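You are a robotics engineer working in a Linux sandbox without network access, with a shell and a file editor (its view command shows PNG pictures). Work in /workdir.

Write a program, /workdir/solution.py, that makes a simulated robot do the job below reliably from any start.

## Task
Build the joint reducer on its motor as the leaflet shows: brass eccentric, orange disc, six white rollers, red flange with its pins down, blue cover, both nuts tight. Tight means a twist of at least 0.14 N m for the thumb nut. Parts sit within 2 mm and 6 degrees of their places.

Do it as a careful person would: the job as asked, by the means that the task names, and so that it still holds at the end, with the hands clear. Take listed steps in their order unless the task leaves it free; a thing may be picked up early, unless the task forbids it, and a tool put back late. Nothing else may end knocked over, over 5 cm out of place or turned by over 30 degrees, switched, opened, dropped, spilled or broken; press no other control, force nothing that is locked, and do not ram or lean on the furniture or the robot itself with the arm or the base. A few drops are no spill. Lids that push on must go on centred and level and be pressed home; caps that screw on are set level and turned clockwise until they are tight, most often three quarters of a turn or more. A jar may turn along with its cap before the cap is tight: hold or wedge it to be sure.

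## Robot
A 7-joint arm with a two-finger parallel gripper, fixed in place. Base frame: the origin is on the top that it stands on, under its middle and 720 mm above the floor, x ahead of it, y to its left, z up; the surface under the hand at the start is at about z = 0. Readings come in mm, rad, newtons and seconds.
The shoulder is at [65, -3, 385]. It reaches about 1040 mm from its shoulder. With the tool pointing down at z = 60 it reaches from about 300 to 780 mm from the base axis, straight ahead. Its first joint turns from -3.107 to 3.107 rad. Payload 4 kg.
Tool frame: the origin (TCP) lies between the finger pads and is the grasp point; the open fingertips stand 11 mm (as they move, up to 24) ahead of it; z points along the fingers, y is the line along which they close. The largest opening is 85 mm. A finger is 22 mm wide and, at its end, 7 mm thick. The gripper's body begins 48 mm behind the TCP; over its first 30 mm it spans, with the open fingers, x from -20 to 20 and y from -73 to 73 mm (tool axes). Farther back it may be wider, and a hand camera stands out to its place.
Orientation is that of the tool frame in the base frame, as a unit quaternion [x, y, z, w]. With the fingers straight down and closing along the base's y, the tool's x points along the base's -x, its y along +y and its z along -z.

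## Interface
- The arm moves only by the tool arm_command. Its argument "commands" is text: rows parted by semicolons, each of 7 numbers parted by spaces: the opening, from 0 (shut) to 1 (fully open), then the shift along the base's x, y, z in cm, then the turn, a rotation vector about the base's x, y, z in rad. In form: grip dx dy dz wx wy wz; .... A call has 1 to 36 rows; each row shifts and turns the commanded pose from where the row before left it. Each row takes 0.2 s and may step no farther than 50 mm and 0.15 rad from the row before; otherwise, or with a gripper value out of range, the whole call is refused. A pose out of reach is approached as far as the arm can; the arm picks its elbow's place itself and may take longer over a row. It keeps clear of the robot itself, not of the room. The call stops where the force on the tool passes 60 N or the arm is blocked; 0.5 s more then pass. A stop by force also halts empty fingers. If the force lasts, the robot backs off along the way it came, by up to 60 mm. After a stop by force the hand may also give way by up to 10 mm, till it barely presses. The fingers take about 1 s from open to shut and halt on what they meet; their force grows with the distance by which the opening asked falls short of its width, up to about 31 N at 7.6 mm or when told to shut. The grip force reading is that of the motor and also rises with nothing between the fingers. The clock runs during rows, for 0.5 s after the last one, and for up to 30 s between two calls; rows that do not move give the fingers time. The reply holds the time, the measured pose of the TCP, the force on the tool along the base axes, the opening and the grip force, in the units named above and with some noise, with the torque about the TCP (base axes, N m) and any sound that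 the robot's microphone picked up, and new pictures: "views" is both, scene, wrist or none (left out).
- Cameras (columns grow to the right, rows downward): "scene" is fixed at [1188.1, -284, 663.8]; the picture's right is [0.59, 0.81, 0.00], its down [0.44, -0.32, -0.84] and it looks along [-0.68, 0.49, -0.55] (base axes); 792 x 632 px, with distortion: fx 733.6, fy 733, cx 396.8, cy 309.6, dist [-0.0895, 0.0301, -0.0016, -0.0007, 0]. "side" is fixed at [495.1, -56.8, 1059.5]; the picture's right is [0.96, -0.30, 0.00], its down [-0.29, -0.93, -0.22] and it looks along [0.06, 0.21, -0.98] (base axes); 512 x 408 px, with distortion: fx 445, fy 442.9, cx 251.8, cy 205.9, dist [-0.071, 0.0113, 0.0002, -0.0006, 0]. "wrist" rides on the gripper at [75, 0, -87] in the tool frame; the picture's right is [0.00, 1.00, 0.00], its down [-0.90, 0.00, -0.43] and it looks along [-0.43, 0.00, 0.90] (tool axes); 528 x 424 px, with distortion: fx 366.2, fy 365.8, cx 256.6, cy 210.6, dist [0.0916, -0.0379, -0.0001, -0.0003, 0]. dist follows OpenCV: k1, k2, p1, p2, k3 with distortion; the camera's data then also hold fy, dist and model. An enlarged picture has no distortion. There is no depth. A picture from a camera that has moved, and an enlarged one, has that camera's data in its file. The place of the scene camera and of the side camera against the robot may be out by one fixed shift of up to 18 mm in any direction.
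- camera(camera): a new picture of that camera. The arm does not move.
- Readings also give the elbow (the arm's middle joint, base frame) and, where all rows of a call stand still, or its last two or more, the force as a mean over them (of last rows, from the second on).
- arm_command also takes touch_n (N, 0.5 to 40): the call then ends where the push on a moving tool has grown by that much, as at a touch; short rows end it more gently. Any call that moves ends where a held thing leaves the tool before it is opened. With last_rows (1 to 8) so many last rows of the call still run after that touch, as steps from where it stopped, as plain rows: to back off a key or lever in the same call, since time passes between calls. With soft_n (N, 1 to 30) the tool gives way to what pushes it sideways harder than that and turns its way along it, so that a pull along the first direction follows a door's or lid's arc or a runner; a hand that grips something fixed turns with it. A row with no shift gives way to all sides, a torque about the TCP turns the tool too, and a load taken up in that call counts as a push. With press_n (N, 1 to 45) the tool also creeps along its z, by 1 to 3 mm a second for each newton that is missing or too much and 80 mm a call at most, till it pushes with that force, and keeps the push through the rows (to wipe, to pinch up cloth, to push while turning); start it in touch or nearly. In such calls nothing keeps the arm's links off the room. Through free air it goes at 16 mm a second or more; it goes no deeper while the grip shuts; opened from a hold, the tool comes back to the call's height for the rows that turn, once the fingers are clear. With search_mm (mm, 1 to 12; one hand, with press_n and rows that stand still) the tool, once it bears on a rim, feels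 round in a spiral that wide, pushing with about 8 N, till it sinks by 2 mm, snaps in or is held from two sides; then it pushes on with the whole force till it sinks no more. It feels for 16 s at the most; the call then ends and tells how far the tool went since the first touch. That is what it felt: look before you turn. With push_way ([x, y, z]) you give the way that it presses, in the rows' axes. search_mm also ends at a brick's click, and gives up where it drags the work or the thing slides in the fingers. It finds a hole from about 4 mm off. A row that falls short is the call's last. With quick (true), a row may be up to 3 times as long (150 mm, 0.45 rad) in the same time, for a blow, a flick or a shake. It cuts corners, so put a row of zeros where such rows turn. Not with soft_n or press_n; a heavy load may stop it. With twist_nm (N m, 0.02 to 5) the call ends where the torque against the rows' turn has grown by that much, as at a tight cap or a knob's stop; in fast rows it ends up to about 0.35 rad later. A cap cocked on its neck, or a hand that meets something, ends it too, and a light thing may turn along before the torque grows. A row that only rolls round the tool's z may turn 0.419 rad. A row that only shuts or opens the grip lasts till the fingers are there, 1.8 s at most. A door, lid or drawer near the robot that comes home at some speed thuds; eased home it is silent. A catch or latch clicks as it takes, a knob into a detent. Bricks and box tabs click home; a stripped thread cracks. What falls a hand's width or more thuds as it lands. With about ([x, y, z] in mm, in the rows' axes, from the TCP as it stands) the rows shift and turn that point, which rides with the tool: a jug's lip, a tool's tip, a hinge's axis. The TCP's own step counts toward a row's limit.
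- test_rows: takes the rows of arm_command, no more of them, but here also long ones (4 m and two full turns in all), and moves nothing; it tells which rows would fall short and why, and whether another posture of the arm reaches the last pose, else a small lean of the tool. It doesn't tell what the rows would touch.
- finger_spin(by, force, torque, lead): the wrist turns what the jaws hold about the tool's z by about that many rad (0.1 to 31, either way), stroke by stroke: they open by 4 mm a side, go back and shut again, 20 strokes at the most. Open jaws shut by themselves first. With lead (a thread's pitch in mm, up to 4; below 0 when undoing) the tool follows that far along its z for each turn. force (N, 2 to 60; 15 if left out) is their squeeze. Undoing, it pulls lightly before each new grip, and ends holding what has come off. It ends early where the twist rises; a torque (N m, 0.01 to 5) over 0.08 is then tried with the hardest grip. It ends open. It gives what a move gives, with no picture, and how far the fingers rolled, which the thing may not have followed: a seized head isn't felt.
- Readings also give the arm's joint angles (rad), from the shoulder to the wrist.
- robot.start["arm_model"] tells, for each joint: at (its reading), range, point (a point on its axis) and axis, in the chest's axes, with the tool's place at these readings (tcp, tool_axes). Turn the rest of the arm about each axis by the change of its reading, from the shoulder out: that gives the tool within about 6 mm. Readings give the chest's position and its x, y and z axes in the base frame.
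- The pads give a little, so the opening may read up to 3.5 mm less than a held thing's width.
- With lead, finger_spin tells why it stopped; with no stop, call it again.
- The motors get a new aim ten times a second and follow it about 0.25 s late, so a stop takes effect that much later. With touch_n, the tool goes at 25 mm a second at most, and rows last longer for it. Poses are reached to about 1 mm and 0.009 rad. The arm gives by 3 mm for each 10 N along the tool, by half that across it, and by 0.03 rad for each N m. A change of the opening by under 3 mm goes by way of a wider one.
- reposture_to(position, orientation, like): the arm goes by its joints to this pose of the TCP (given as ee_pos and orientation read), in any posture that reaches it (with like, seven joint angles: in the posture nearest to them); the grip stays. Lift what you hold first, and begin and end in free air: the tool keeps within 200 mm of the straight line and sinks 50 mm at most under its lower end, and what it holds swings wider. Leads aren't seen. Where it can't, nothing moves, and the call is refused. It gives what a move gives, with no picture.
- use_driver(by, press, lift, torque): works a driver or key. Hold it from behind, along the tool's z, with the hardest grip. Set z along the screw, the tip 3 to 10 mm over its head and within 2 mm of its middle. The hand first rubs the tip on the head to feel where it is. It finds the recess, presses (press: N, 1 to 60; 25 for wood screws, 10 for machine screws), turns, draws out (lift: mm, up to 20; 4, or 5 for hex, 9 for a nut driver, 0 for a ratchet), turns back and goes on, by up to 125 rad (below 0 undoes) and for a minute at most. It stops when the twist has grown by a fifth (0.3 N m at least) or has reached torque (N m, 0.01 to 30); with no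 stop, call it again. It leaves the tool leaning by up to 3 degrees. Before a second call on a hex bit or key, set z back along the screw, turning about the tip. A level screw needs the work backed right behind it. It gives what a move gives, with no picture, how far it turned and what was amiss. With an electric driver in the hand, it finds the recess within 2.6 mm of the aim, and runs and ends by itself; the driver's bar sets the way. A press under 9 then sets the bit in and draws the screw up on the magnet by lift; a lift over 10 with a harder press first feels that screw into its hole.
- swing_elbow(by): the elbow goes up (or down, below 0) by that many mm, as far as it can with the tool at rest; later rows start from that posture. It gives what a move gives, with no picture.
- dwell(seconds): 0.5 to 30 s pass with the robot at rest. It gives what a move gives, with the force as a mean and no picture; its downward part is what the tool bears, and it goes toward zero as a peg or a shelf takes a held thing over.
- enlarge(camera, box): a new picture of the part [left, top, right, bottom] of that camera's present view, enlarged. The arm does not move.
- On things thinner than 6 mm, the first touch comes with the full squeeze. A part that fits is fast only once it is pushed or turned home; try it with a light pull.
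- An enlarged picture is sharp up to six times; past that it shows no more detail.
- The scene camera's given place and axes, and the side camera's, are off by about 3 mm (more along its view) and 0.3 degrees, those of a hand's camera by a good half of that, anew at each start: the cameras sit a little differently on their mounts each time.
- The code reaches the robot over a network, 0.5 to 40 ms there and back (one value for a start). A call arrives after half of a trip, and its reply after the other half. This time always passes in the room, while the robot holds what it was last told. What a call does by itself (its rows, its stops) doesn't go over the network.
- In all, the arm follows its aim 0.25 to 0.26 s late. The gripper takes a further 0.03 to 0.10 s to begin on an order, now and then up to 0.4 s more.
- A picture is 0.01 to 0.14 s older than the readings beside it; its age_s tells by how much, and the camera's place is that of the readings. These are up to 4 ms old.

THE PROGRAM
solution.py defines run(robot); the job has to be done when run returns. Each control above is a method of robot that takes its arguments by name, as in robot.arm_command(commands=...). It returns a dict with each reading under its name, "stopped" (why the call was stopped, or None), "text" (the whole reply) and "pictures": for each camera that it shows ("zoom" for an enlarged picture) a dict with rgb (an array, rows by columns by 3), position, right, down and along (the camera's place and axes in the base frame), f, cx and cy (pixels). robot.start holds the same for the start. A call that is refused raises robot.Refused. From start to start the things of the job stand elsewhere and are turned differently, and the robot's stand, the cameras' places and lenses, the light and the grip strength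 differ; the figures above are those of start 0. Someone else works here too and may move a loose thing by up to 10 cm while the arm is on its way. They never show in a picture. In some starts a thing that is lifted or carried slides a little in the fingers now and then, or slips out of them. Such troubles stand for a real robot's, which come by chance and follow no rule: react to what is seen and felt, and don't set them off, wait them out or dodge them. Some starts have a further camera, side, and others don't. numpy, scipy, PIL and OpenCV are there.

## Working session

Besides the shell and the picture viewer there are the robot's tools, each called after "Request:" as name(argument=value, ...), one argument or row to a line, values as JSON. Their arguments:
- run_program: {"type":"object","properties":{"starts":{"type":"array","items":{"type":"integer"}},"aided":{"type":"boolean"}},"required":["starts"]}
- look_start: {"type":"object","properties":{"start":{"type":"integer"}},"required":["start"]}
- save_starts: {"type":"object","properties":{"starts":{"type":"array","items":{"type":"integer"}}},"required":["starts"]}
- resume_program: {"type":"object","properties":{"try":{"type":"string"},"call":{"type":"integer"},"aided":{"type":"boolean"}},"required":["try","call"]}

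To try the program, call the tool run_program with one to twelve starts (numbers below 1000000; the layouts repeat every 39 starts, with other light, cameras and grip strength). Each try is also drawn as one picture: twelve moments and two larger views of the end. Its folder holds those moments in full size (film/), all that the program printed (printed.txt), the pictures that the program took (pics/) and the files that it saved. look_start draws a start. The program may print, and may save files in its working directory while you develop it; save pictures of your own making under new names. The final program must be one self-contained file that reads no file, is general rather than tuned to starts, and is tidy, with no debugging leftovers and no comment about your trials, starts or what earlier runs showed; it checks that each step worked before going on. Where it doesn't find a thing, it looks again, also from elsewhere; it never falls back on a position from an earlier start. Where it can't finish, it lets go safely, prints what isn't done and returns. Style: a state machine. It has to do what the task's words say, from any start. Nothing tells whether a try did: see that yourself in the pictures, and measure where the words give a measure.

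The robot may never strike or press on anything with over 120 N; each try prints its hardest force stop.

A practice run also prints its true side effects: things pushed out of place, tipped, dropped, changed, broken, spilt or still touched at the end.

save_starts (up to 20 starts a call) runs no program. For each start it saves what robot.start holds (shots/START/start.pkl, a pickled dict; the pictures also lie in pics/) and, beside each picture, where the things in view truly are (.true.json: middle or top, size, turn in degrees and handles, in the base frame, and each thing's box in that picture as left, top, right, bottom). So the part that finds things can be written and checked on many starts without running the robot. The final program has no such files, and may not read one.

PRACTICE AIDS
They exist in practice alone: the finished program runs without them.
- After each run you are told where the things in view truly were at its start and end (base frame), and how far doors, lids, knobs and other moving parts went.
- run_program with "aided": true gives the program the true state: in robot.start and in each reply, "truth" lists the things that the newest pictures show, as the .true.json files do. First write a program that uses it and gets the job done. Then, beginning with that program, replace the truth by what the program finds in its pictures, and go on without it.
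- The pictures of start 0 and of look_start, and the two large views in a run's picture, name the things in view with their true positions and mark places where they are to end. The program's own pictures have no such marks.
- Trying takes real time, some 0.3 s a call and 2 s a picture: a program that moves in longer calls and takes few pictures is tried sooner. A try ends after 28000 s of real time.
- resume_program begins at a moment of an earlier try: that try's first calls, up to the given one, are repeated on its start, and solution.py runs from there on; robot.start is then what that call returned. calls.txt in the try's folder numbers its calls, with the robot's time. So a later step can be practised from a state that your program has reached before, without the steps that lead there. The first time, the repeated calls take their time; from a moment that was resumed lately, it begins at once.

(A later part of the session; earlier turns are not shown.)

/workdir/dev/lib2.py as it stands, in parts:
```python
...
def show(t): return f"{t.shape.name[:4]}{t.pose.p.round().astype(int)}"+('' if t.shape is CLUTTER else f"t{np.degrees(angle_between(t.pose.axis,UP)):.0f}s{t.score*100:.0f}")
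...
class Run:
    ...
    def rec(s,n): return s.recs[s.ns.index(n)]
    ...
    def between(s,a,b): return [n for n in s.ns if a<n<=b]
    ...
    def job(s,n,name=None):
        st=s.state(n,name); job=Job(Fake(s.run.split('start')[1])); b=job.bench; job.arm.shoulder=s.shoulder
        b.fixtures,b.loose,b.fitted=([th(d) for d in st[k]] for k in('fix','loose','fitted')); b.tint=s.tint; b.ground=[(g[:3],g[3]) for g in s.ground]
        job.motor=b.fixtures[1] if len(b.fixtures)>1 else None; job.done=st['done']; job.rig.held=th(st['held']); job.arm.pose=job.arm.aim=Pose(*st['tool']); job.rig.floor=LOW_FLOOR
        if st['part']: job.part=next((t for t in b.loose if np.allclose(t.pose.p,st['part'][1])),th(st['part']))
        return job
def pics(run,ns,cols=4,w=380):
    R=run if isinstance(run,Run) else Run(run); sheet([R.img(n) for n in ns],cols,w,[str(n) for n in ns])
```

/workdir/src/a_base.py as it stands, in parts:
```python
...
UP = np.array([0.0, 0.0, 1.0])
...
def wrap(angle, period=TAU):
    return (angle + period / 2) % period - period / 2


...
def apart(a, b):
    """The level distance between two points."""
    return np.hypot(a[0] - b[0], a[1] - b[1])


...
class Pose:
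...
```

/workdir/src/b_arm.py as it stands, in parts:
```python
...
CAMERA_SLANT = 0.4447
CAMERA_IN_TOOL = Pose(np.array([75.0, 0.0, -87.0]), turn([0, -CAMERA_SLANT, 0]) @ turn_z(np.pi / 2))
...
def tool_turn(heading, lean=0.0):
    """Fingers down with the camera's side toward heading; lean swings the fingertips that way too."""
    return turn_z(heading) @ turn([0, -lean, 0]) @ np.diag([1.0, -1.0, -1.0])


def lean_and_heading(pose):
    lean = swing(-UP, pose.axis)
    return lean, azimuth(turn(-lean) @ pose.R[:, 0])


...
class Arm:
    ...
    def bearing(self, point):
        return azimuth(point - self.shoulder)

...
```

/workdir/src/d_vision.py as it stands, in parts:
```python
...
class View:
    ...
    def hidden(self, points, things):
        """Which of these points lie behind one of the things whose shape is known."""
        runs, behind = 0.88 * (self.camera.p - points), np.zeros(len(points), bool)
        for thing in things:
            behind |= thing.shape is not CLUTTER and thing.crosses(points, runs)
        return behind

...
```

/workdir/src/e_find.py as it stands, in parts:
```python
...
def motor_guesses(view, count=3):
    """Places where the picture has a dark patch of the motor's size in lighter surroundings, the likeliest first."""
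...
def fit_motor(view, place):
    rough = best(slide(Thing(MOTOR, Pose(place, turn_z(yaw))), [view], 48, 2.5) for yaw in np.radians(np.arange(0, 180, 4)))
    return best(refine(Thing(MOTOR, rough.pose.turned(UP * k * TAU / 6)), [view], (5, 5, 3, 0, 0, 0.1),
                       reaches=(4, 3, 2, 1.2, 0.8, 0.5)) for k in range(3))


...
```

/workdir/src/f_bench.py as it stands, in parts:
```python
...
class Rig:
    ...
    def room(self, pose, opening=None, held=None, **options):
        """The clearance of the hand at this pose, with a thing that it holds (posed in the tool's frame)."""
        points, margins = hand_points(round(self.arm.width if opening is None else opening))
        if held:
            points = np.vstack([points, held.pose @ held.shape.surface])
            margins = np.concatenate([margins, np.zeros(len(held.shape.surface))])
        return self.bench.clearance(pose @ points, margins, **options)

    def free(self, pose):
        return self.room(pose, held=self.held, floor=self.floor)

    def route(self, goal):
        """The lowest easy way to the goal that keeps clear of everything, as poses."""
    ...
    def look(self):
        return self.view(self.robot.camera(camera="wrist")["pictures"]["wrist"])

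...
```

```bash
cd /workdir; grep -n "verify \[" runs/040_start429/log.txt | cut -c1-170; cat > dev/t_end.py <<'E'
from lib2 import *
import sys
R=Run(sys.argv[1])
for n in R.ns[-6:]:
    print(n,[(t['name'][-6:],np.round(t['centre']).astype(int).tolist()) for t in R.rec(n)['truth'] if t['name']=='ring roller'])
pics(R,R.ns[-12:],4,330)
E
cd dev; python3 t_end.py 040_start429; sed -n '/\[11\] choose/,$p' ../runs/040_start431/log.txt | cut -c1-200 | head -30
```

```text
16:   verify [-0.1 -0.1  1.1] yaw1.2 s0.73 [73, 66, 19, 18, 16, -3, -6, -4, -9, -6] err[0.4 0.8 1.1] truetilt 0
29:   verify [-0.4 -0.4  0.8] yaw0.3 s0.75 [75, 69, 10, 6, 2, -2, 0, 1, 1, 6] err[0.8 2.1 0.8] truetilt 0
51:   verify [0.4 0.2 0.6] yaw0.0 s0.68 [68, 31, 23, 23, 13, 12, 14, 2, 5, 3] err[-0.5  0.6  0.6] truetilt 0
62:   verify [ 0.2 -0.3  0.8] yaw0.0 s0.71 [71, 65, 19, 11, -4, 4, 4, 4, -2, 0] err[0.2 0.5 0.8] truetilt 0
82:   verify [-0.5 -0.5  0.8] yaw0.0 s0.67 [67, 58, 16, 11, -2, 6, 4, 8, -1, -3] err[-0.2  0.6  0.8] truetilt 0
101:   verify [-0.1 -0.3  0.2] yaw0.0 s0.66 [66, 28, 14, 14, 0, 2, -2, -1, -1, -10] err[-0.   1.   0.2] truetilt 0
127:   verify [ 0.2 -0.1  1. ] yaw0.0 s0.68 [68, 29, 22, 15, 6, 1, 6, 2, 1, 0] 
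148:   verify [-0.3 -0.4  0.5] yaw0.0 s0.64 [64, 20, 15, 3, -3, 4, 4, 0, -2, -3] 
184:   verify [-0.6 -0.5  0.9] yaw0.0 s0.73 [73, 58, 26, 18, 10, 2, 0, -2, 3, 2] 
205:   verify [-0.6 -0.6  0.3] yaw0.3 s0.74 [74, 67, 15, 13, 6, 5, 8, 0, -1, 0] err[0.5 1.4 0.3] truetilt 0
221:   verify [-0.6 -0.3  0.4] yaw0.0 s0.57 [57, 6, 18, 20, 16, 2, -4, -9, -7, -8] err[0.5 1.1 0.4] truetilt 0
238:   verify [-0.4 -0.2  1. ] yaw0.0 s0.62 [62, 56, 6, 8, 9, 2, -3, 1, 5, 5] err[0.2 0.9 1. ] truetilt 0
546 [('roller', [541, 234, 82]), ('roller', [509, 234, 82]), ('roller', [558, 205, 82]), ('roller', [542, 177, 82]), ('roller', [508, 177, 82]), ('roller', [492, 205, 82])]
547 [('roller', [541, 234, 82]), ('roller', [509, 234, 82]), ('roller', [558, 205, 82]), ('roller', [542, 177, 82]), ('roller', [508, 177, 82]), ('roller', [492, 205, 82])]
550 [('roller', [541, 234, 82]), ('roller', [509, 234, 82]), ('roller', [558, 205, 82]), ('roller', [542, 177, 82]), ('roller', [508, 177, 82]), ('roller', [492, 205, 82])]
554 [('roller', [541, 234, 82]), ('roller', [509, 234, 82]), ('roller', [558, 205, 82]), ('roller', [542, 177, 82]), ('roller', [508, 177, 82]), ('roller', [492, 205, 82])]
557 [('roller', [541, 234, 82]), ('roller', [509, 234, 82]), ('roller', [558, 205, 82]), ('roller', [542, 177, 82]), ('roller', [508, 177, 82]), ('roller', [492, 205, 82])]
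568 [('roller', [541, 234, 82]), ('roller', [509, 234, 82]), ('roller', [558, 205, 82]), ('roller', [542, 177, 82]), ('roller', [508, 177, 82]), ('roller', [492, 205, 82])]
461-461 [11] choose 0s nut[338 403  12]t0s76
   ident [466, 464] nut[338 402  13]t0s64 d [-0.9 -1.1  1. ] err[-1.4  0.1  0. ] truetilt 0
461-467 [11] inspect 1s 
467-467 [11] plan 1s seat=True lean0 m1.75 w25 o34 h[ 0.   0.  28.6]
467-477 [11] pick 0s !!! Trouble: the fingers did not get the nut
477-478 [11] recover 0s 
478-478 [11] choose 0s nut[338 402  13]t0s64
   ident [483, 481] roll[346 397   7]t95s3 d [ 8.1 -4.8 -5.9] err[-163.3  113.3  -74.9] truetilt 0
478-483 [11] inspect 2s !!! Trouble: there is no nut where one was seen
483-483 [11] recover 0s 
   stock + nut[397 395  11]t0s73  - 
483-487 [11] search 1s 
487-487 [11] choose 0s nut[397 395  11]t0s73
   ident [491, 489] nut[396 395  13]t0s62 d [-1.   0.1  2.4] err[-0.7  0.2  0.3] truetilt 0
487-492 [11] inspect 1s 
492-492 [11] plan 1s seat=True lean0 m1.75 w25 o34 h[ 0.   0.  28.6]
   held 500 [-0.7 -0.  28.6] d [-0.4 -0.   0. ] [ 0.1  0.5 -0. ] s0.48 w24.7 err[-0.9  0.6 -0.2] truetilt 0
492-501 [11] pick 0s 
   held 503 [-0.5  0.  31.7] d [0.2 0.  3. ] [-0.   1.3  0. ] s0.49 w24.2 err[-1.1  1.1 -0.6] truetilt 1
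   held 505 [-0.4  0.1 31.7] d [0. 0. 0.] [-0.   0.1  0. ] s0.45 w24.2 err[-0.5  1.5 -0.7] truetilt 1
501-505 [11] carry 1s 
505-508 [11] insert 0s [-0.1  0.9  5.4]
      509 finger_spin {'by': 30, 'torque': 0.2, 'lead': 1.0} p [557.  254.7 145.5] w 37.5 |  fingers rolled: 13.614 strokes: 5
      510 finger_spin {'by': 30, 'torque': 0.2, 'lead': 1.0} p [558.1 254.6 145. ] w 37.5 |  fingers rolled: 12.566 strokes: 5
      511 finger_spin {'by': 30, 'torque': 0.2, 'lead': 1.0} p [558.1 254.1 144.6] w 37.5 |  fingers rolled: 10.996 strokes: 6 stopped: the twist at the wrist rose to the torque asked for
508-511 [11] screw 0s 
   verify [-0.2  0.3  0.9] yaw0.0 s0.59 [59, 50, 10, 11, 11, 5, 0, -8, -7, -8] err[-0.7  0.4  0.9] truetilt 0
511-513 [12] verify 0s 
513-513 [12] choose 0s 
513-514 [12] park 0s 
```

View /workdir/runs/040_start429/film.png

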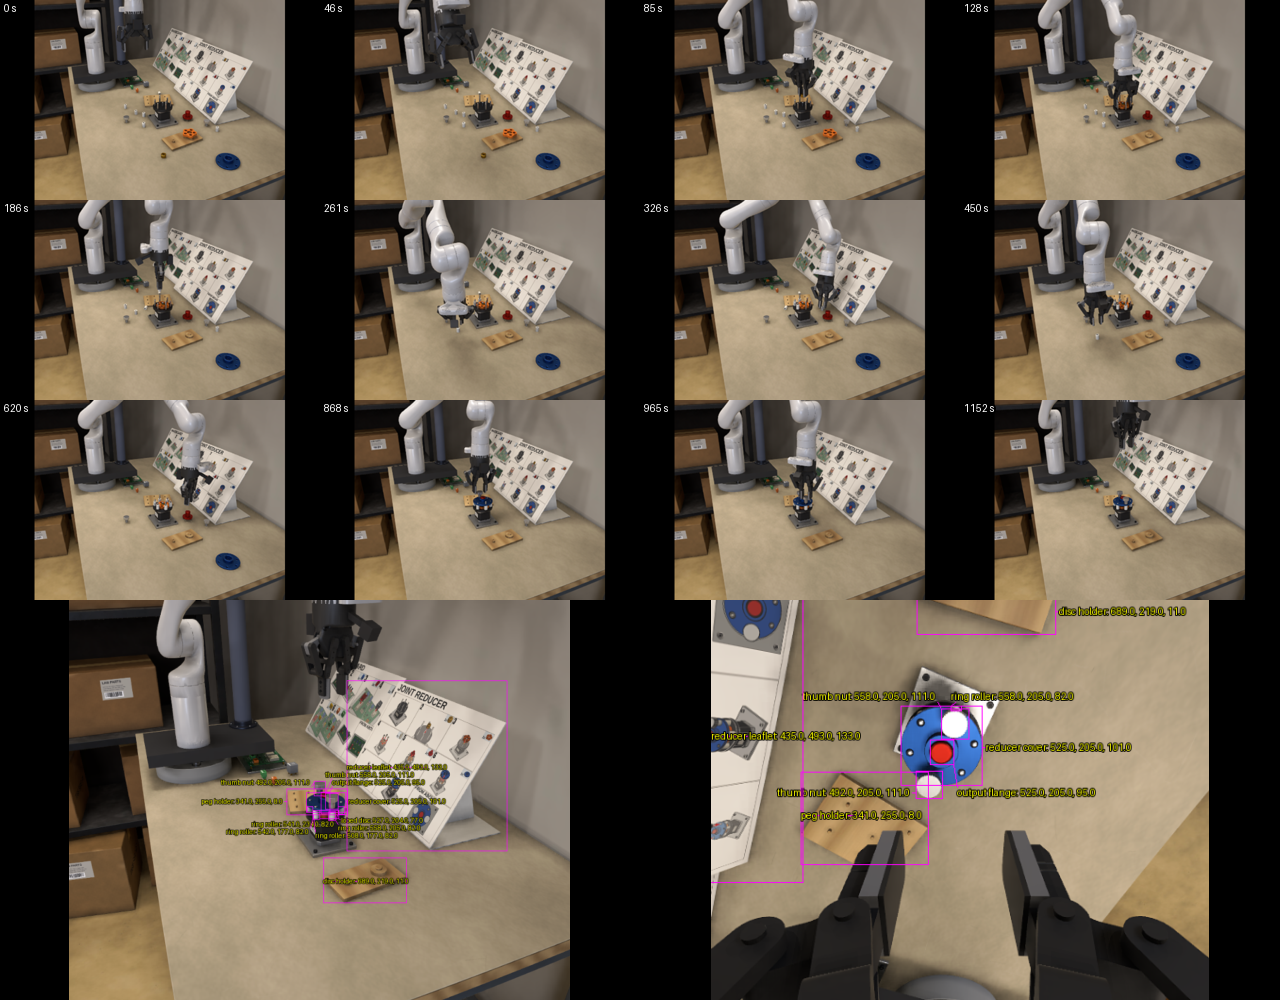

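Request:
run_program(
  starts=[433,434,435,436,437,438,439,440],
  aided=true,
)

```text
start 433: the program ran to its end; ended at 956 s after 471 calls; force stops 0; side effects: none; picture: runs/041_start433/film.png
truly, at the start (base frame, mm): brass eccentric middle [535.0, 400.0, 6.0], turned 71.0 degrees; lobed disc middle [696.0, 182.0, 22.0], turned -20.0 degrees; ring roller middle [524.0, 126.0, 10.0], turned 73.0 degrees; ring roller middle [301.0, 147.0, 19.0], turned 81.0 degrees; ring roller middle [485.0, 376.0, 10.0], turned 109.0 degrees; ring roller middle [213.0, 177.0, 10.0], turned -88.0 degrees; ring roller middle [453.0, -12.0, 10.0], turned 2.0 degrees; ring roller middle [474.0, 151.0, 10.0], turned -60.0 degrees; output flange middle [665.0, 389.0, 20.0], turned -73.0 degrees; reducer cover middle [821.0, 368.0, 9.0], turned 158.0 degrees; thumb nut middle [438.0, 363.0, 13.0], turned -16.0 degrees; thumb nut middle [238.0, 320.0, 13.0], turned 61.0 degrees
truly, at the end (base frame, mm): brass eccentric middle [528.0, 255.0, 78.0], turned -2.0 degrees; lobed disc middle [527.0, 254.0, 77.0], turned 71.0 degrees; ring roller middle [509.0, 227.0, 82.0], turned -26.0 degrees; ring roller middle [558.0, 255.0, 82.0], turned 49.0 degrees; ring roller middle [541.0, 226.0, 82.0], turned 36.0 degrees; ring roller middle [508.0, 284.0, 82.0], turned -117.0 degrees; ring roller middle [541.0, 284.0, 82.0], turned -89.0 degrees; ring roller middle [492.0, 256.0, 82.0], turned -74.0 degrees; output flange middle [526.0, 255.0, 95.0], turned 144.0 degrees; reducer cover middle [525.0, 255.0, 101.0], turned 59.0 degrees; thumb nut middle [492.0, 255.0, 111.0], turned -39.0 degrees; thumb nut middle [558.0, 255.0, 111.0], turned 34.0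 degrees; disc holder middle [679.0, 155.0, 11.0], turned -35.0 degrees; reducer leaflet middle [479.0, 553.0, 133.0], turned 6.0 degrees; peg holder middle [342.0, 214.0, 8.0], turned 8.0 degrees
The reducer is built.
calls 471 cpu 62

start 434: the program ran to its end; ended at 1087 s after 535 calls; force stops 0; side effects: none; picture: runs/041_start434/film.png
truly, at the start (base frame, mm): brass eccentric middle [508.0, 299.0, 9.0], turned 0.0 degrees; lobed disc middle [855.0, 306.0, 22.0], turned -22.0 degrees; ring roller middle [519.0, 340.0, 10.0], turned -3.0 degrees; ring roller middle [553.0, 216.0, 19.0], turned -95.0 degrees; ring roller middle [560.0, 325.0, 10.0], turned -101.0 degrees; ring roller middle [416.0, 125.0, 10.0], turned -30.0 degrees; ring roller middle [757.0, 142.0, 10.0], turned -142.0 degrees; ring roller middle [594.0, 241.0, 7.0], turned 88.0 degrees; output flange middle [983.0, 155.0, 20.0], turned 81.0 degrees; reducer cover middle [654.0, 350.0, 9.0], turned 60.0 degrees; thumb nut middle [412.0, 293.0, 13.0], turned -114.0 degrees; thumb nut middle [521.0, 84.0, 13.0], turned 66.0 degrees
truly, at the end (base frame, mm): brass eccentric middle [678.0, 205.0, 78.0], turned 1.0 degrees; lobed disc middle [679.0, 204.0, 77.0], turned 144.0 degrees; ring roller middle [708.0, 206.0, 82.0], turned -2.0 degrees; ring roller middle [642.0, 206.0, 82.0], turned 40.0 degrees; ring roller middle [691.0, 177.0, 82.0], turned -164.0 degrees; ring roller middle [691.0, 234.0, 82.0], turned -150.0 degrees; ring roller middle [658.0, 177.0, 82.0], turned -174.0 degrees; ring roller middle [658.0, 234.0, 82.0], turned -148.0 degrees; output flange middle [675.0, 205.0, 95.0], turned 144.0 degrees; reducer cover middle [674.0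, 205.0, 101.0], turned 60.0 degrees; thumb nut middle [708.0, 205.0, 111.0], turned -151.0 degrees; thumb nut middle [642.0, 205.0, 111.0], turned 27.0 degrees; peg holder middle [522.0, 218.0, 8.0], turned 0.0 degrees; disc holder middle [838.0, 280.0, 11.0], turned -37.0 degrees; reducer leaflet middle [675.0, 529.0, 133.0], turned 0.0 degrees
The reducer is built.
calls 535 cpu 70

start 435: the program ran to its end; ended at 1101 s after 548 calls; force stops 0; side effects: none; picture: runs/041_start435/film.png
truly, at the start (base frame, mm): brass eccentric middle [891.0, 191.0, 6.0], turned -19.0 degrees; lobed disc middle [710.0, 249.0, 22.0], turned 18.0 degrees; ring roller middle [382.0, 282.0, 19.0], turned 5.0 degrees; ring roller middle [596.0, 73.0, 10.0], turned 80.0 degrees; ring roller middle [566.0, 119.0, 10.0], turned -54.0 degrees; ring roller middle [310.0, 132.0, 10.0], turned -43.0 degrees; ring roller middle [527.0, 101.0, 10.0], turned -86.0 degrees; ring roller middle [462.0, 51.0, 10.0], turned -66.0 degrees; output flange middle [704.0, 84.0, 20.0], turned 178.0 degrees; reducer cover middle [850.0, 287.0, 9.0], turned 125.0 degrees; thumb nut middle [521.0, 56.0, 13.0], turned -52.0 degrees; thumb nut middle [453.0, 337.0, 13.0], turned -32.0 degrees; mainboard leaflet middle [45.0, 529.0, 133.0], turned 0.0 degrees; plug-in relay middle [195.0, 260.0, 17.0], turned 6.0 degrees; power connector middle [245.0, 190.0, 11.0], turned -5.0 degrees; motor connector middle [190.0, 175.0, 11.0], turned 3.0 degrees
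truly, at the end (base frame, mm): brass eccentric middle [577.0, 205.0, 78.0], turned 3.0 degrees; lobed disc middle [576.0, 204.0, 77.0], turned 71.0 degrees; ring roller middle [591.0, 234.0, 82.0], turned -112.0 degrees; ring roller middle [592.0, 176.0, 82.0], turned 19.0 degrees; ring roller middle [542.0, 205.0, 82.0], turned 142.0 degrees; ring roller middle [559.0, 234.0, 82.0], turned 3.0 degrees; ring roller middle [559.0, 176.0, 82.0], turned 153.0 degrees; ring roller middle [608.0, 205.0, 82.0], turned -156.0 degrees; output flange middle [575.0, 205.0, 95.0], turned 144.0 degrees; reducer cover middle [575.0, 205.0, 101.0], turned 179.0 degrees; thumb nut middle [542.0, 205.0, 111.0], turned -105.0 degrees; thumb nut middle [608.0, 205.0, 111.0], turned 173.0 degrees; disc holder middle [713.0, 218.0, 11.0], turned 3.0 degrees; reducer leaflet middle [535.0, 450.0, 133.0], turned -2.0 degrees; peg holder middle [407.0, 219.0, 8.0], turned 1.0 degrees
The reducer is built.
calls 548 cpu 87 9:set_down:ped out of the fingers 11:carry:ped out of the fingers 11:verify:nut is not on its seat

start 436: the program ran to its end; ended at 1240 s after 628 calls; force stops 0; side effects: none; picture: runs/041_start436/film.png
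truly, at the start (base frame, mm): brass eccentric middle [532.0, 146.0, 6.0], turned 42.0 degrees; lobed disc middle [644.0, 165.0, 22.0], turned 11.0 degrees; ring roller middle [400.0, 221.0, 10.0], turned 112.0 degrees; ring roller middle [429.0, 427.0, 7.0], turned 3.0 degrees; ring roller middle [245.0, 313.0, 10.0], turned 79.0 degrees; ring roller middle [566.0, 390.0, 10.0], turned 22.0 degrees; ring roller middle [330.0, 159.0, 10.0], turned 158.0 degrees; ring roller middle [517.0, 407.0, 10.0], turned -42.0 degrees; output flange middle [753.0, 113.0, 20.0], turned 156.0 degrees; reducer cover middle [798.0, 325.0, 9.0], turned 110.0 degrees; thumb nut middle [458.0, 199.0, 13.0], turned 14.0 degrees; thumb nut middle [491.0, 365.0, 13.0], turned 159.0 degrees; peg holder middle [390.0, 339.0, 8.0], turned -7.0 degrees; reducer leaflet middle [489.0, 549.0, 133.0], turned -4.0 degrees; power connector middle [195.0, 240.0, 11.0], turned -5.0 degrees; plug-in relay middle [145.0, 310.0, 17.0], turned 6.0 degrees
truly, at the end (base frame, mm): brass eccentric middle [528.0, 255.0, 78.0], turned 1.0 degrees; lobed disc middle [527.0, 254.0, 77.0], turned 72.0 degrees; ring roller middle [492.0, 255.0, 82.0], turned 112.0 degrees; ring roller middle [508.0, 283.0, 82.0], turned -100.0 degrees; ring roller middle [542.0, 284.0, 82.0], turned -26.0 degrees; ring roller middle [509.0, 227.0, 82.0], turned 7.0 degrees; ring roller middle [558.0, 255.0, 82.0], turned 144.0 degrees; ring roller middle [542.0, 226.0, 82.0], turned -86.0 degrees; output flange middle [526.0, 255.0, 95.0], turned 0.0 degrees; reducer cover middle [526.0, 255.0, 101.0], turned 0.0 degrees; thumb nut middle [492.0, 255.0, 111.0], turned -13.0 degrees; thumb nut middle [558.0, 255.0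, 111.0], turned 23.0 degrees; disc holder middle [644.0, 133.0, 11.0], turned -4.0 degrees; peg holder middle [390.0, 339.0, 8.0], turned -7.0 degrees; reducer leaflet middle [489.0, 549.0, 133.0], turned -4.0 degrees
The reducer is built.
calls 628 cpu 119 7:pick:the hand met something 7:inspect:ler where one was seen 7:inspect:ler where one was seen 9:inspect:get a view of the part

start 437: the program ran to its end; ended at 984 s after 455 calls; force stops 0; side effects: none; picture: runs/041_start437/film.png
truly, at the start (base frame, mm): brass eccentric middle [589.0, 207.0, 6.0], turned 177.0 degrees; lobed disc middle [650.0, 353.0, 22.0], turned 44.0 degrees; ring roller middle [335.0, 293.0, 19.0], turned 61.0 degrees; ring roller middle [345.0, 53.0, 10.0], turned -176.0 degrees; ring roller middle [430.0, 230.0, 10.0], turned 37.0 degrees; ring roller middle [552.0, 347.0, 10.0], turned 65.0 degrees; ring roller middle [437.0, 311.0, 10.0], turned 100.0 degrees; ring roller middle [507.0, 426.0, 10.0], turned -157.0 degrees; output flange middle [500.0, 150.0, 20.0], turned 10.0 degrees; reducer cover middle [804.0, 320.0, 9.0], turned 89.0 degrees; thumb nut middle [486.0, 324.0, 13.0], turned 56.0 degrees; thumb nut middle [427.0, 392.0, 13.0], turned -44.0 degrees; plug-in relay middle [145.0, 310.0, 17.0], turned 6.0 degrees; power connector middle [195.0, 240.0, 11.0], turned -5.0 degrees; mainboard leaflet middle [-5.0, 579.0, 133.0], turned 0.0 degrees; peg holder middle [346.0, 259.0, 8.0], turned 0.0 degrees
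truly, at the end (base frame, mm): brass eccentric middle [528.0, 255.0, 78.0], turned 1.0 degrees; lobed disc middle [529.0, 254.0, 77.0], turned 144.0 degrees; ring roller middle [541.0, 283.0, 82.0], turned -28.0 degrees; ring roller middle [509.0, 284.0, 82.0], turned 152.0 degrees; ring roller middle [508.0, 227.0, 82.0], turned -82.0 degrees; ring roller middle [542.0, 227.0, 82.0], turned -24.0 degrees; ring roller middle [492.0, 255.0, 82.0], turned -5.0 degrees; ring roller middle [558.0, 256.0, 82.0], turned -143.0 degrees; output flange middle [525.0, 255.0, 95.0], turned -72.0 degrees; reducer cover middle [526.0, 255.0, 101.0], turned -120.0 degrees; thumb nut middle [492.0, 255.0, 111.0], turned -68.0 degrees; thumb nut middle [558.0, 255.0, 111.0], turned -80.0 degrees; disc holder middle [667.0, 326.0, 11.0], turned 29.0 degrees; peg holder middle [346.0, 259.0, 8.0], turned 0.0 degrees; reducer leaflet middle [603.0, 583.0, 133.0], turned 0.0 degrees
The reducer is built.
calls 455 cpu 61 2:pick:did not get the roller 2:inspect:ler where one was seen

start 438: the program ran to its end; ended at 985 s after 459 calls; force stops 0; side effects: none; picture: runs/041_start438/film.png
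truly, at the start (base frame, mm): brass eccentric middle [550.0, -49.0, 6.0], turned 103.0 degrees; lobed disc middle [672.0, -256.0, 22.0], turned -29.0 degrees; ring roller middle [376.0, -256.0, 10.0], turned 148.0 degrees; ring roller middle [572.0, -17.0, 10.0], turned 109.0 degrees; ring roller middle [647.0, -392.0, 10.0], turned 62.0 degrees; ring roller middle [507.0, 58.0, 10.0], turned -119.0 degrees; ring roller middle [425.0, 42.0, 10.0], turned 82.0 degrees; ring roller middle [445.0, -220.0, 10.0], turned 153.0 degrees; output flange middle [572.0, -487.0, 20.0], turned -113.0 degrees; reducer cover middle [881.0, -354.0, 9.0], turned 162.0 degrees; thumb nut middle [450.0, -157.0, 17.0], turned 71.0 degrees; thumb nut middle [619.0, -120.0, 13.0], turned 38.0 degrees; peg holder middle [442.0, -67.0, 8.0], turned -45.0 degrees; disc holder middle [652.0, -280.0, 11.0], turned -44.0 degrees; reducer leaflet middle [768.0, -13.0, 133.0], turned -47.0 degrees
truly, at the end (base frame, mm): brass eccentric middle [553.0, -193.0, 78.0], turned -47.0 degrees; lobed disc middle [551.0, -193.0, 77.0], turned 23.0 degrees; ring roller middle [519.0, -200.0, 82.0], turned -4.0 degrees; ring roller middle [575.0, -214.0, 82.0], turned 80.0 degrees; ring roller middle [543.0, -223.0, 82.0], turned -42.0 degrees; ring roller middle [584.0, -182.0, 82.0], turned 58.0 degrees; ring roller middle [560.0, -159.0, 82.0], turned 24.0 degrees; ring roller middle [528.0, -167.0, 82.0], turned 68.0 degrees; output flange middle [551.0, -191.0, 95.0], turned 96.0 degrees; reducer cover middle [551.0, -191.0, 101.0], turned 134.0 degrees; thumb nut middle [575.0, -214.0, 111.0], turned -136.0 degrees; thumb nut middle [528.0, -168.0, 111.0], turned -33.0 degrees; disc holder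 middle [652.0, -280.0, 11.0], turned -44.0 degrees; reducer leaflet middle [768.0, -13.0, 133.0], turned -47.0 degrees; peg holder middle [442.0, -67.0, 8.0], turned -45.0 degrees
The reducer is built.
calls 459 cpu 63 11:pick: free way for the hand

start 439: the program ran to its end; ended at 986 s after 464 calls; force stops 0; side effects: none; picture: runs/041_start439/film.png
truly, at the start (base frame, mm): brass eccentric middle [712.0, 183.0, 9.0], turned 174.0 degrees; lobed disc middle [713.0, 297.0, 22.0], turned 15.0 degrees; ring roller middle [538.0, 135.0, 10.0], turned 70.0 degrees; ring roller middle [505.0, 92.0, 10.0], turned 72.0 degrees; ring roller middle [517.0, 350.0, 10.0], turned 92.0 degrees; ring roller middle [564.0, 172.0, 10.0], turned 64.0 degrees; ring roller middle [629.0, 270.0, 18.0], turned 112.0 degrees; ring roller middle [682.0, 134.0, 10.0], turned 56.0 degrees; output flange middle [764.0, 72.0, 20.0], turned 128.0 degrees; reducer cover middle [846.0, 393.0, 9.0], turned -48.0 degrees; thumb nut middle [539.0, 406.0, 13.0], turned 77.0 degrees; thumb nut middle [575.0, 361.0, 13.0], turned -9.0 degrees; mainboard leaflet middle [45.0, 579.0, 133.0], turned 0.0 degrees; plug-in relay middle [195.0, 310.0, 17.0], turned 6.0 degrees; reducer leaflet middle [523.0, 566.0, 133.0], turned 2.0 degrees; power connector middle [245.0, 240.0, 11.0], turned -5.0 degrees
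truly, at the end (base frame, mm): brass eccentric middle [577.0, 255.0, 78.0], turned 1.0 degrees; lobed disc middle [576.0, 255.0, 77.0], turned 0.0 degrees; ring roller middle [559.0, 226.0, 82.0], turned -48.0 degrees; ring roller middle [558.0, 284.0, 82.0], turned 74.0 degrees; ring roller middle [608.0, 255.0, 82.0], turned 18.0 degrees; ring roller middle [591.0, 226.0, 82.0], turned 9.0 degrees; ring roller middle [542.0, 255.0, 82.0], turned 7.0 degrees; ring roller middle [591.0, 283.0, 82.0], turned -65.0 degrees; output flange middle [575.0, 255.0, 95.0], turned 0.0 degrees; reducer cover middle [575.0, 255.0, 101.0], turned 1.0 degrees; thumb nut middle [608.0, 255.0, 111.0], turned 38.0 degrees; thumb nut middle [542.0, 255.0, 111.0], turned -80.0 degrees; disc holder middle [715.0, 266.0, 11.0], turned 0.0 degrees; peg holder middle [410.0, 265.0, 8.0], turned 0.0 degrees; reducer leaflet middle [523.0, 566.0, 133.0], turned 2.0 degrees
The reducer is built.
calls 464 cpu 69 2:pick:did not get the roller 2:inspect:ler where one was seen

start 440: the program ran to its end; ended at 1181 s after 616 calls; force stops 0; side effects: none; picture: runs/041_start440/film.png
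truly, at the start (base frame, mm): brass eccentric middle [391.0, 496.0, 6.0], turned -22.0 degrees; lobed disc middle [383.0, 694.0, 22.0], turned 62.0 degrees; ring roller middle [279.0, 258.0, 10.0], turned -146.0 degrees; ring roller middle [294.0, 663.0, 10.0], turned 99.0 degrees; ring roller middle [190.0, 583.0, 10.0], turned -45.0 degrees; ring roller middle [284.0, 732.0, 10.0], turned 15.0 degrees; ring roller middle [168.0, 638.0, 10.0], turned -7.0 degrees; ring roller middle [168.0, 501.0, 10.0], turned 137.0 degrees; output flange middle [320.0, 441.0, 20.0], turned 20.0 degrees; reducer cover middle [511.0, 513.0, 9.0], turned 60.0 degrees; thumb nut middle [398.0, 425.0, 13.0], turned 149.0 degrees; thumb nut middle [126.0, 363.0, 22.0], turned -23.0 degrees; peg holder middle [112.0, 409.0, 8.0], turned 47.0 degrees; power connector middle [39.0, 308.0, 11.0], turned 40.0 degrees
truly, at the end (base frame, mm): brass eccentric middle [263.0, 553.0, 78.0], turned 45.0 degrees; lobed disc middle [264.0, 551.0, 77.0], turned 116.0 degrees; ring roller middle [229.0, 560.0, 82.0], turned -115.0 degrees; ring roller middle [294.0, 543.0, 82.0], turned 68.0 degrees; ring roller middle [238.0, 528.0, 82.0], turned 15.0 degrees; ring roller middle [253.0, 583.0, 82.0], turned -60.0 degrees; ring roller middle [285.0, 575.0, 82.0], turned -52.0 degrees; ring roller middle [270.0, 519.0, 82.0], turned 63.0 degrees; output flange middle [262.0, 551.0, 95.0], turned -100.0 degrees; reducer cover middle [262.0, 551.0, 101.0], turned 46.0 degrees; thumb nut middle [238.0, 528.0, 111.0], turned 168.0 degrees; thumb nut middle [285.0, 575.0, 111.0], turned -92.0 degrees; disc holder middle [407.0, 674.0, 11.0], turned 47.0 degrees; reducer leaflet middle [87.0,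 833.0, 133.0], turned 46.0 degrees; peg holder middle [112.0, 409.0, 8.0], turned 47.0 degrees
The reducer is built.
calls 616 cpu 104 0:measure_motor: could not be measured 0:measure_motor: could not be measured 0:measure_motor: could not be measured 0:measure_motor: could not be measured 0:measure_motor: could not be measured
```

```bash
cd /workdir; head -22 runs/041_start440/log.txt | cut -c1-220; echo; grep -n "shaft\|pins\|\[8\]" runs/041_start438/log.txt | cut -c1-170; sed -n '/\[11\] choose/,$p' runs/041_start438/log.txt | cut -c1-170 | head -12; echo; grep -n -B4 -A9 "met something" runs/041_start436/log.txt | cut -c1-200; grep -n -B3 -A9 "get a view" runs/041_start436/log.txt | cut -c1-200
```

```text
   UNTWIST [301.7 348.1 356.5] [ 0.9  0.3 -0.1  1.6  0.   1.2  2.2]
0-2 [0] start 0s 
2-14 [0] find_motor 8s 
14-20 [0] measure_motor 1s !!! Trouble: the motor could not be measured
20-20 [0] recover 0s 
20-33 [0] find_motor 8s 
33-39 [0] measure_motor 1s !!! Trouble: the motor could not be measured
39-39 [0] recover 0s 
39-53 [0] find_motor 7s 
53-60 [0] measure_motor 1s !!! Trouble: the motor could not be measured
60-60 [0] recover 0s 
60-73 [0] find_motor 7s 
73-80 [0] measure_motor 1s !!! Trouble: the motor could not be measured
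80-80 [0] recover 0s 
80-95 [0] find_motor 7s 
95-104 [0] measure_motor 1s !!! Trouble: the motor could not be measured
104-104 [0] recover 0s 
104-123 [0] find_motor 9s 
123-135 [0] measure_motor 1s 
   stock + cove[512 513   9]t0s87 disc[385 696  22]t0s90 flan[322 441  20]t0s86 ecce[392 496   6]t0s81 roll[169 501  10]t0s81 nut[399 425  13]t0s73 nut[127 363  22]t0s71 roll[169 638  10]t0s78 roll[285 732  11]t0s80 roll
135-166 [0] survey 12s moto[263 551   0]t0s100 leaf[157 766   0]t0s72 leaf[-274  337    0]t0s84 peg [113 409   0]t0s79 disc[409 674   0]t0s81 ground3407
166-166 [0] choose 0s ecce[392 496   6]t0s81

95:250-252 [8] verify 0s 
96:252-252 [8] choose 0s 
97:   shaft 255 0.6 true -1.1
98:252-255 [8] check_eccentric 0s 
99:255-255 [8] choose 0s flan[ 570 -487   19]t0s87
101:255-261 [8] inspect 1s 
102:   pins 263 67 err 0.0
103:261-263 [8] read_pins 0s 
104:263-263 [8] plan 0s seat=True lean0 m1.75 w22 o31 h[ 0.   0.  30.3]
106:263-272 [8] pick 0s 
108:272-274 [8] carry 1s 
109:274-278 [8] insert 0s [-0.4 -0.4 -2.2]
112:   shaft 281 D-3.5 true -3,-7
115:   shaft 294 D-3.5 true -4,-3
378-378 [11] choose 0s nut[ 449 -157   18]t151s77
   ident [383, 381] nut[ 449 -157   17]t151s68 d [-0.  -0.1 -0.8] err[-0.9 -0.2  0.2] truetilt 151
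378-384 [11] inspect 2s 
384-384 [11] plan 1s seat=False lean11 m0.88 w25 o34 h[-6.9 -0.  15.6]
384-385 [11] pick 0s !!! NoWay: there is no free way for the hand
385-385 [11] recover 0s 
385-385 [11] choose 0s nut[ 449 -157   17]t151s68
   ident [390, 388] nut[ 449 -157   17]t151s69 d [ 0.1 -0.   0.2] err[-0.8 -0.2  0.5] truetilt 151
385-391 [11] inspect 2s 
391-391 [11] plan 1s seat=False lean11 m1.24 w25 o34 h[-3.9  0.  15.6]
   held 399 [-4.6  0.2 15.5] d [-0.7  0.2  0.1] [ 0.4 -0.2  0. ] s0.71 w24.9 err[-0.6  0.3  0.6] truetilt 151
391-400 [11] pick 0s 

102-   ident [261, 259] roll[430 428   7]t90s72 d [-0.3  0.5 -0.2] err[0.9 0.9 0.1] truetilt 90
103-256-262 [7] inspect 2s 
104-262-262 [7] plan 2s seat=False lean0 m1.41 w14 o23 h[ 0.   0.  19.5]
105-      267 arm_command {'touch_n': 6} p [428.8 427.7  28.6] w 22.5 |  stopped in row 3: the force on the tool changed by as much as was asked; the commanded pose now lies on the row's line, as far 
106:262-267 [7] pick 0s !!! Trouble: the hand met something
107-267-268 [7] recover 0s 
108-268-268 [7] choose 0s roll[430 428   7]t90s72
109-   ident [273, 271] roll[422 416   7]t92s21 d [ -7.9 -11.7  -0.3] err[ 24.  -18.8  -0.2] truetilt 90
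110-268-273 [7] inspect 2s !!! Trouble: there is no roller where one was seen
111-273-273 [7] recover 0s 
112-273-273 [7] choose 0s roll[130 310  12]t53s59
113-   ident [277, 275] nut[146 312  14]t92s33 d [16.1  2.3  1.7] err[-312.1  112.8    0.6] truetilt 0
114-273-277 [7] inspect 2s !!! Trouble: there is no roller where one was seen
115-277-277 [7] recover 0s 
173-   shaft 437 D-0.1 true 0,-1
174-436-437 [9] check_flange 0s 
175-437-437 [9] choose 0s cove[799 325   9]t0s87
176:437-437 [9] inspect 0s !!! Trouble: the camera cannot get a view of the part
177-437-437 [9] recover 0s 
178-437-437 [9] choose 0s 
179-   stock + cove[800 325   9]t0s87 roll[  86 -120    6]t92s62 roll[ 89 313   7]t81s59 roll[988 301   8]t104s53 clut[ 53 218   0] clut[142 231   0] clut[196 247   0] clut[ 10 274   0] clut[ 52 272  
180-437-466 [9] survey 5s moto[526 255   0]t0s100 leaf[484 454   0]t0s74 leaf[ -5 483   0]t0s84 peg [391 339   0]t0s79 disc[645 133   0]t0s75 ground10090
181-466-466 [9] choose 0s cove[800 325   9]t0s87
182-   ident [468] cove[800 326  12]t0s79 d [-0.3  1.5  2.8] err[1.6 1.4 3.1] truetilt 0
183-466-469 [9] inspect 0s 
184-469-469 [9] plan 2s seat=False lean28 m1.61 w34 o43 h[10.4  0.  21.1]
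185-   held 479 [10.2  0.2 20.4] d [-0.1  0.2  0.1] [-0.1  1.3  1.5] s0.27 w33.8 err[2.1 1.1 3.2] truetilt 0
```

```bash
cd /workdir/dev && export OMP_NUM_THREADS=1 OPENBLAS_NUM_THREADS=1 && python3 - <<'E'
from lib2 import *
R=Run('041_start440')
n=[s['n'] for s in R.states if s['state']=='survey'][0]
ns=R.between(0,n); print(len(ns),ns)
pics(R,ns[:10]+ns[-10:],5,260)
E
```

```text
77 [4, 5, 6, 8, 9, 10, 12, 13, 14, 16, 18, 20, 22, 23, 24, 27, 28, 29, 31, 32, 33, 35, 37, 39, 41, 42, 43, 46, 47, 48, 51, 52, 53, 56, 58, 60, 62, 63, 64, 67, 68, 69, 71, 72, 73, 75, 78, 80, 83, 84, 85, 88, 89, 90, 93, 94, 95, 98, 101, 104, 107, 108, 109, 112, 113, 114, 117, 118, 119, 122, 123, 127, 128, 130, 131, 134, 135]
```

View /workdir/my/a.png

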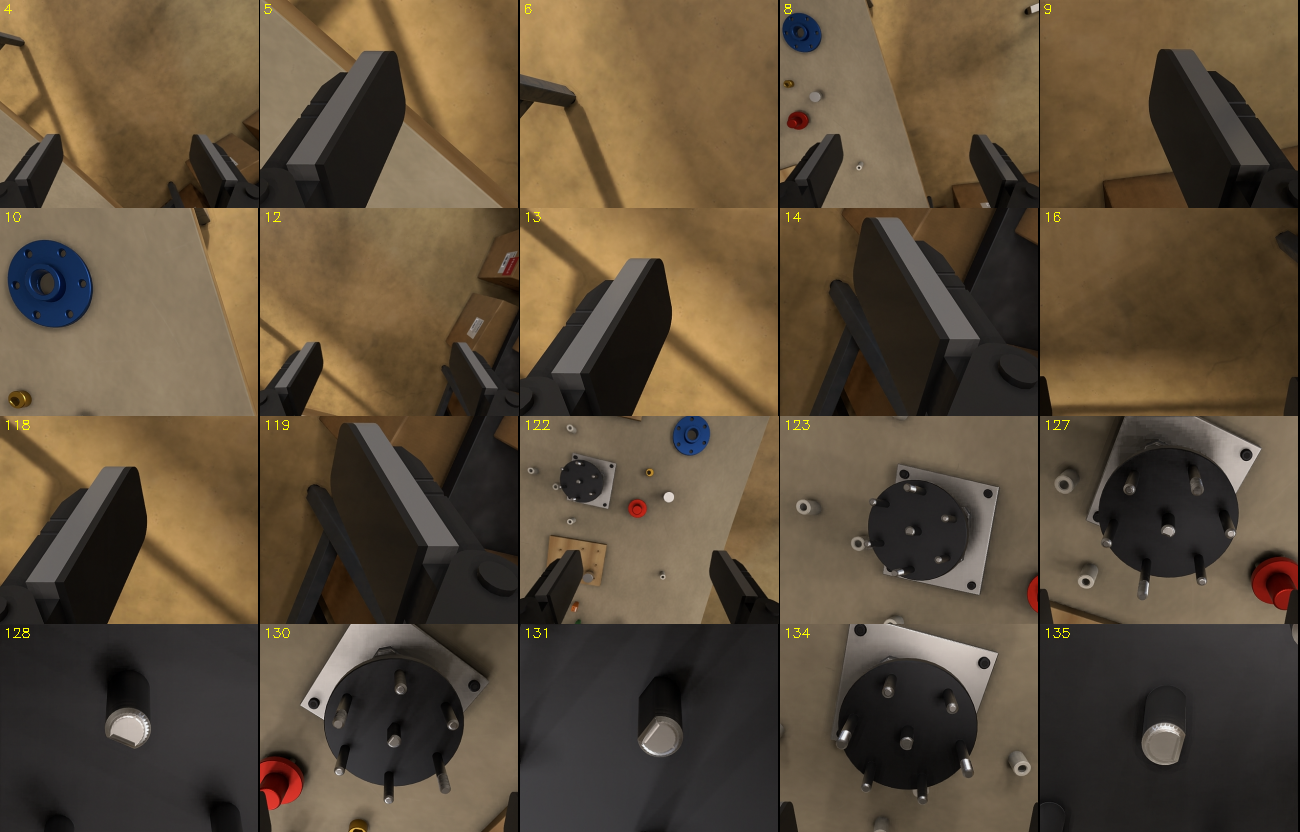

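```bash
cd /workdir/dev && export OMP_NUM_THREADS=1 OPENBLAS_NUM_THREADS=1 && nproc && grep -n -A22 "^class Thing" ../src/c_shapes.py && grep -n -A22 "^def rated" ../src/d_vision.py && cat > t_mot.py <<'E'
from lib2 import *
from multiprocessing import Pool
def one(run):
    try: R=Run(run)
    except Exception: return run
    out=[]
    for a,b in zip(R.states,R.states[1:]):
        if a['state']=='find_motor':
            ns=R.between(a['n'],b['n']); gs=[]
            for n in ns:
                v=R[n]
                if v.f<420: gs=motor_guesses(v,2); look=v
                else:
                    g=gs.pop(0); m=fit_motor(v,g); out.append(f"{m.score:.2f}/{m.shown:.0f}"+'h'*int(look.hidden((g+60*UP)[None],look.blinds)[0]))
            out.append('|')
    return run+' '+' '.join(out)
runs=[r for r in sorted(os.listdir('/workdir/runs')) if r[:3]>='037']
with Pool(4) as p:
    for s in p.imap(one,runs): print(s[:420])
E
time python3 t_mot.py
```

```text
1
162:class Thing:
163-    shape: Shape
164-    pose: Pose
165-    score: float = 1.0
166-    shown: float = 0.0
167-    refusals: int = 0
168-
169-    @property
170-    def evidence(self):
171-        """Score is the share of its outline that pictures bear out and shown the length that they could: this beyond chance."""
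172-        return (self.score - CHANCE) * self.shown
173-
174-    def distance(self, points, beyond=np.inf):
175-        """The points' distances from it; those that are sure to exceed beyond are given as that."""
176-        near = (points - self.pose.p) ** 2 @ np.ones(3) < (self.shape.size + beyond) ** 2
177-        distances = np.full(points.shape[:-1], beyond)
178-        if near.any():
179-            distances[near] = self.shape.distance(self.pose.inverse() @ points[near])
180-        return distances
181-
182-    def crosses(self, starts, runs):
183-        """Which of the lines from the starts along the runs pass through it."""
184-        starts, runs = (self.pose.inverse() @ starts).T, (runs @ self.pose.R).T
146:def rated(thing, views, others=()):
147-    """The thing with its score in these views; edges that all run one way, as the bench's do, do not make a part."""
148-    total, crosswise, length = 0.0, 0.0, 8.0
149-    for view in views:
150-        _, pixels, normals, weights = view.outline(thing, others)
151-        if len(pixels):
152-            near = pixels + np.array([-0.7, 0, 0.7])[:, None, None] * normals
153-            support = view.agreement(near, normals).max(axis=0) * weights
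154-            total, length = total + support.sum(), length + weights.sum()
155-            crosswise += np.linalg.eigvalsh(normals.T * np.maximum(support, 0) @ normals)[0]
156-    if isinstance(thing.shape, Part):
157-        total = min(total, 8 * crosswise)
158-    return Thing(thing.shape, thing.pose, total / length, length)
159-
160-
161-def slide(thing, views, reach, step, others=()):
162-    """The thing at the level shift, up to reach, where its outline fits the views best."""
163-    shifts = level_shifts(reach, step)
164-    totals, length = -1e-6 * np.linalg.norm(shifts, axis=1), 8.0
165-    for view in views:
166-        points, pixels, normals, weights = view.outline(thing, others)
167-        if len(pixels) >= 10:
168-            anchor = thing.pose @ points.mean(axis=0)
037_start408 0.11/452h 0.11/671h 0.80/844 |
037_start409 0.19/668h 0.13/647h 0.79/724 |
037_start410 0.74/1009 |
037_start411 0.50/712 |
037_start412 0.70/859 |
037_start413 0.11/628h 0.09/624h 0.80/717 |
038_start409 0.11/662h 0.15/690h 0.79/723 |
038_start410 0.72/1015 |
038_start413 0.10/567h 0.09/613h 0.80/728 |
038_start414 0.18/843 0.08/938 0.15/571h 0.14/881 0.73/853 |
038_start415 0.08/605h 0.15/542h 0.79/726 |
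038_start416 0.18/567h 0.77/642 |
039_start417 0.13/1021 0.67/1044 |
039_start418 0.14/319h 0.15/442h 0.01/632h 0.15/299h 0.06/417h 0.15/581h 0.70/911 |
039_start419 0.09/735h 0.17/621h 0.10/908 0.09/271h 0.67/944 |
039_start420 0.13/330h 0.14/384h 0.15/330h 0.10/332h 0.10/352h 0.10/90h 0.64/937 |
039_start421 0.13/579h 0.14/635h 0.79/727 |
039_start422 0.14/597h 0.09/252h 0.71/732 |
039_start423 0.07/260h 0.02/637h 0.12/230h 0.02/614h 0.08/344h 0.13/294h 0.68/938 |
039_start424 0.17/670 0.10/580h 0.07/722 0.14/460h 0.07/807h 0.14/722 0.70/1016 |
040_start425 0.71/1021 |
040_start426 0.17/717 0.71/1029 |
040_start427 0.13/587h 0.15/503h 0.79/727 |
040_start428 0.67/970 |
040_start429 0.72/1020 |
040_start430 0.70/1011 |
040_start431 0.07/402h 0.09/597h 0.77/719 |
040_start432 0.15/610h 0.10/432h 0.77/718 |
041_start433 0.11/602h 0.14/407h 0.76/728 |
041_start434 0.18/389h 0.09/441h 0.72/956 |
041_start435 0.72/1039 |
041_start436 0.15/330h 0.14/577h 0.79/725 |
041_start437 0.09/627h 0.11/405h 0.79/732 |
041_start438 0.26/639 0.71/1011 |
041_start439 0.10/593h 0.07/576h 0.73/725 |
041_start440 0.12/245h 0.07/675 0.01/573h 0.11/861 0.03/547h 0.51/108h | 0.04/575h 0.16/461 0.01/586h 0.11/793 0.04/591h 0.52/155h | 0.04/633h 0.15/424 0.02/547h 0.13/853 0.04/439h 0.50/165h | 0.12/299h 0.15/524 0.02/560h 0.12/870 0.03/603h 0.51/161h | 0.03/698h 0.17/432 0.02/472h 0.12/867 0.03/587h 0.51/161h | 0.04/607h 0.15/457 0.02/469h 0.11/878 0.04/415h 0.45/228h 0.68/911 |
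real	1m42.176s
user	2m47.898s
sys	0m6.378s
```

```bash
cd /workdir/dev && export OMP_NUM_THREADS=1 OPENBLAS_NUM_THREADS=1 && cat > t_view.py <<'E'
from lib2 import *
R=Run('041_start436'); j=R.job(437,'inspect'); rig=j.rig; arm=j.arm; part=j.part
print(show(part),apart(part.pose.p,arm.shoulder),arm.pose.p,[show(t) for t in j.bench.loose],arm.ease(arm.aim),rig.free(arm.aim))
target=part.pose.p; distance=170+part.shape.size
for w in (31,85):
  arm.width=w
  for slant,spread in ((-0.9,0.2),(0,0.9)):
    options=[]; wanted=lean_and_heading(arm.aim)[1]
    for side, off in product(arm.bearing(target) + np.arange(-2.0, 2.1, 0.25), np.arange(-spread, spread + 0.01, 0.1)):
        tool = tool_turn(side, CAMERA_SLANT + slant + off)
        pose = Pose(target - tool @ (CAMERA_IN_TOOL @ (UP * distance)), tool)
        ease = arm.ease(pose)
        if ease > 0.1: options.append((abs(off) + 0.1 * abs(wrap(side - wanted)) - 0.5 * ease, pose,side-arm.bearing(target),off,ease))
    print(w,slant,len(options),'start side',wrap(wanted-arm.bearing(arm.aim.p)),rig.free(arm.aim))
    for c,pose,side,off,ease in sorted(options,key=lambda o:o[0])[:8]:
        try: r=len(rig.route(pose))
        except NoWay: r='noway'
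        print('  ',f'{side:.2f} {off:.1f} e{ease:.2f} room{rig.room(pose,85,floor=rig.floor):.0f}',r)
E
python3 t_view.py
```

```text
cove[799 325   9]t0s87 807.2101350242125 [526.64 254.99 158.25] ['cove[799 325   9]t0s87', 'nut[492 365  13]t180s77', 'nut[459 200  14]t0s85', 'clut[430 428   0]', 'clut[130 310   0]', 'nut[792 325  31]t49s41', 'clut[194 239   0]', 'clut[138 223   0]', 'roll[ 91 222  11]t58s47'] 1.0 30.0
31 -0.9 0 start side -1.135654444907198 20.932649915729012
31 0 46 start side -1.135654444907198 20.932649915729012
   -0.75 -0.0 e1.00 room30 7
   -0.50 -0.0 e1.00 room30 9
   -0.25 -0.0 e1.00 room30 10
   0.00 -0.0 e1.00 room30 12
   -0.75 0.1 e1.00 room30 7
   0.25 -0.0 e1.00 room30 14
   0.50 -0.0 e1.00 room30 16
   -0.25 -0.1 e1.00 room30 10
85 -0.9 0 start side -1.135654444907198 30.0
85 0 46 start side -1.135654444907198 30.0
   -0.75 -0.0 e1.00 room30 7
   -0.50 -0.0 e1.00 room30 9
   -0.25 -0.0 e1.00 room30 10
   0.00 -0.0 e1.00 room30 12
   -0.75 0.1 e1.00 room30 7
   0.25 -0.0 e1.00 room30 14
   0.50 -0.0 e1.00 room30 16
   -0.25 -0.1 e1.00 room30 10
```

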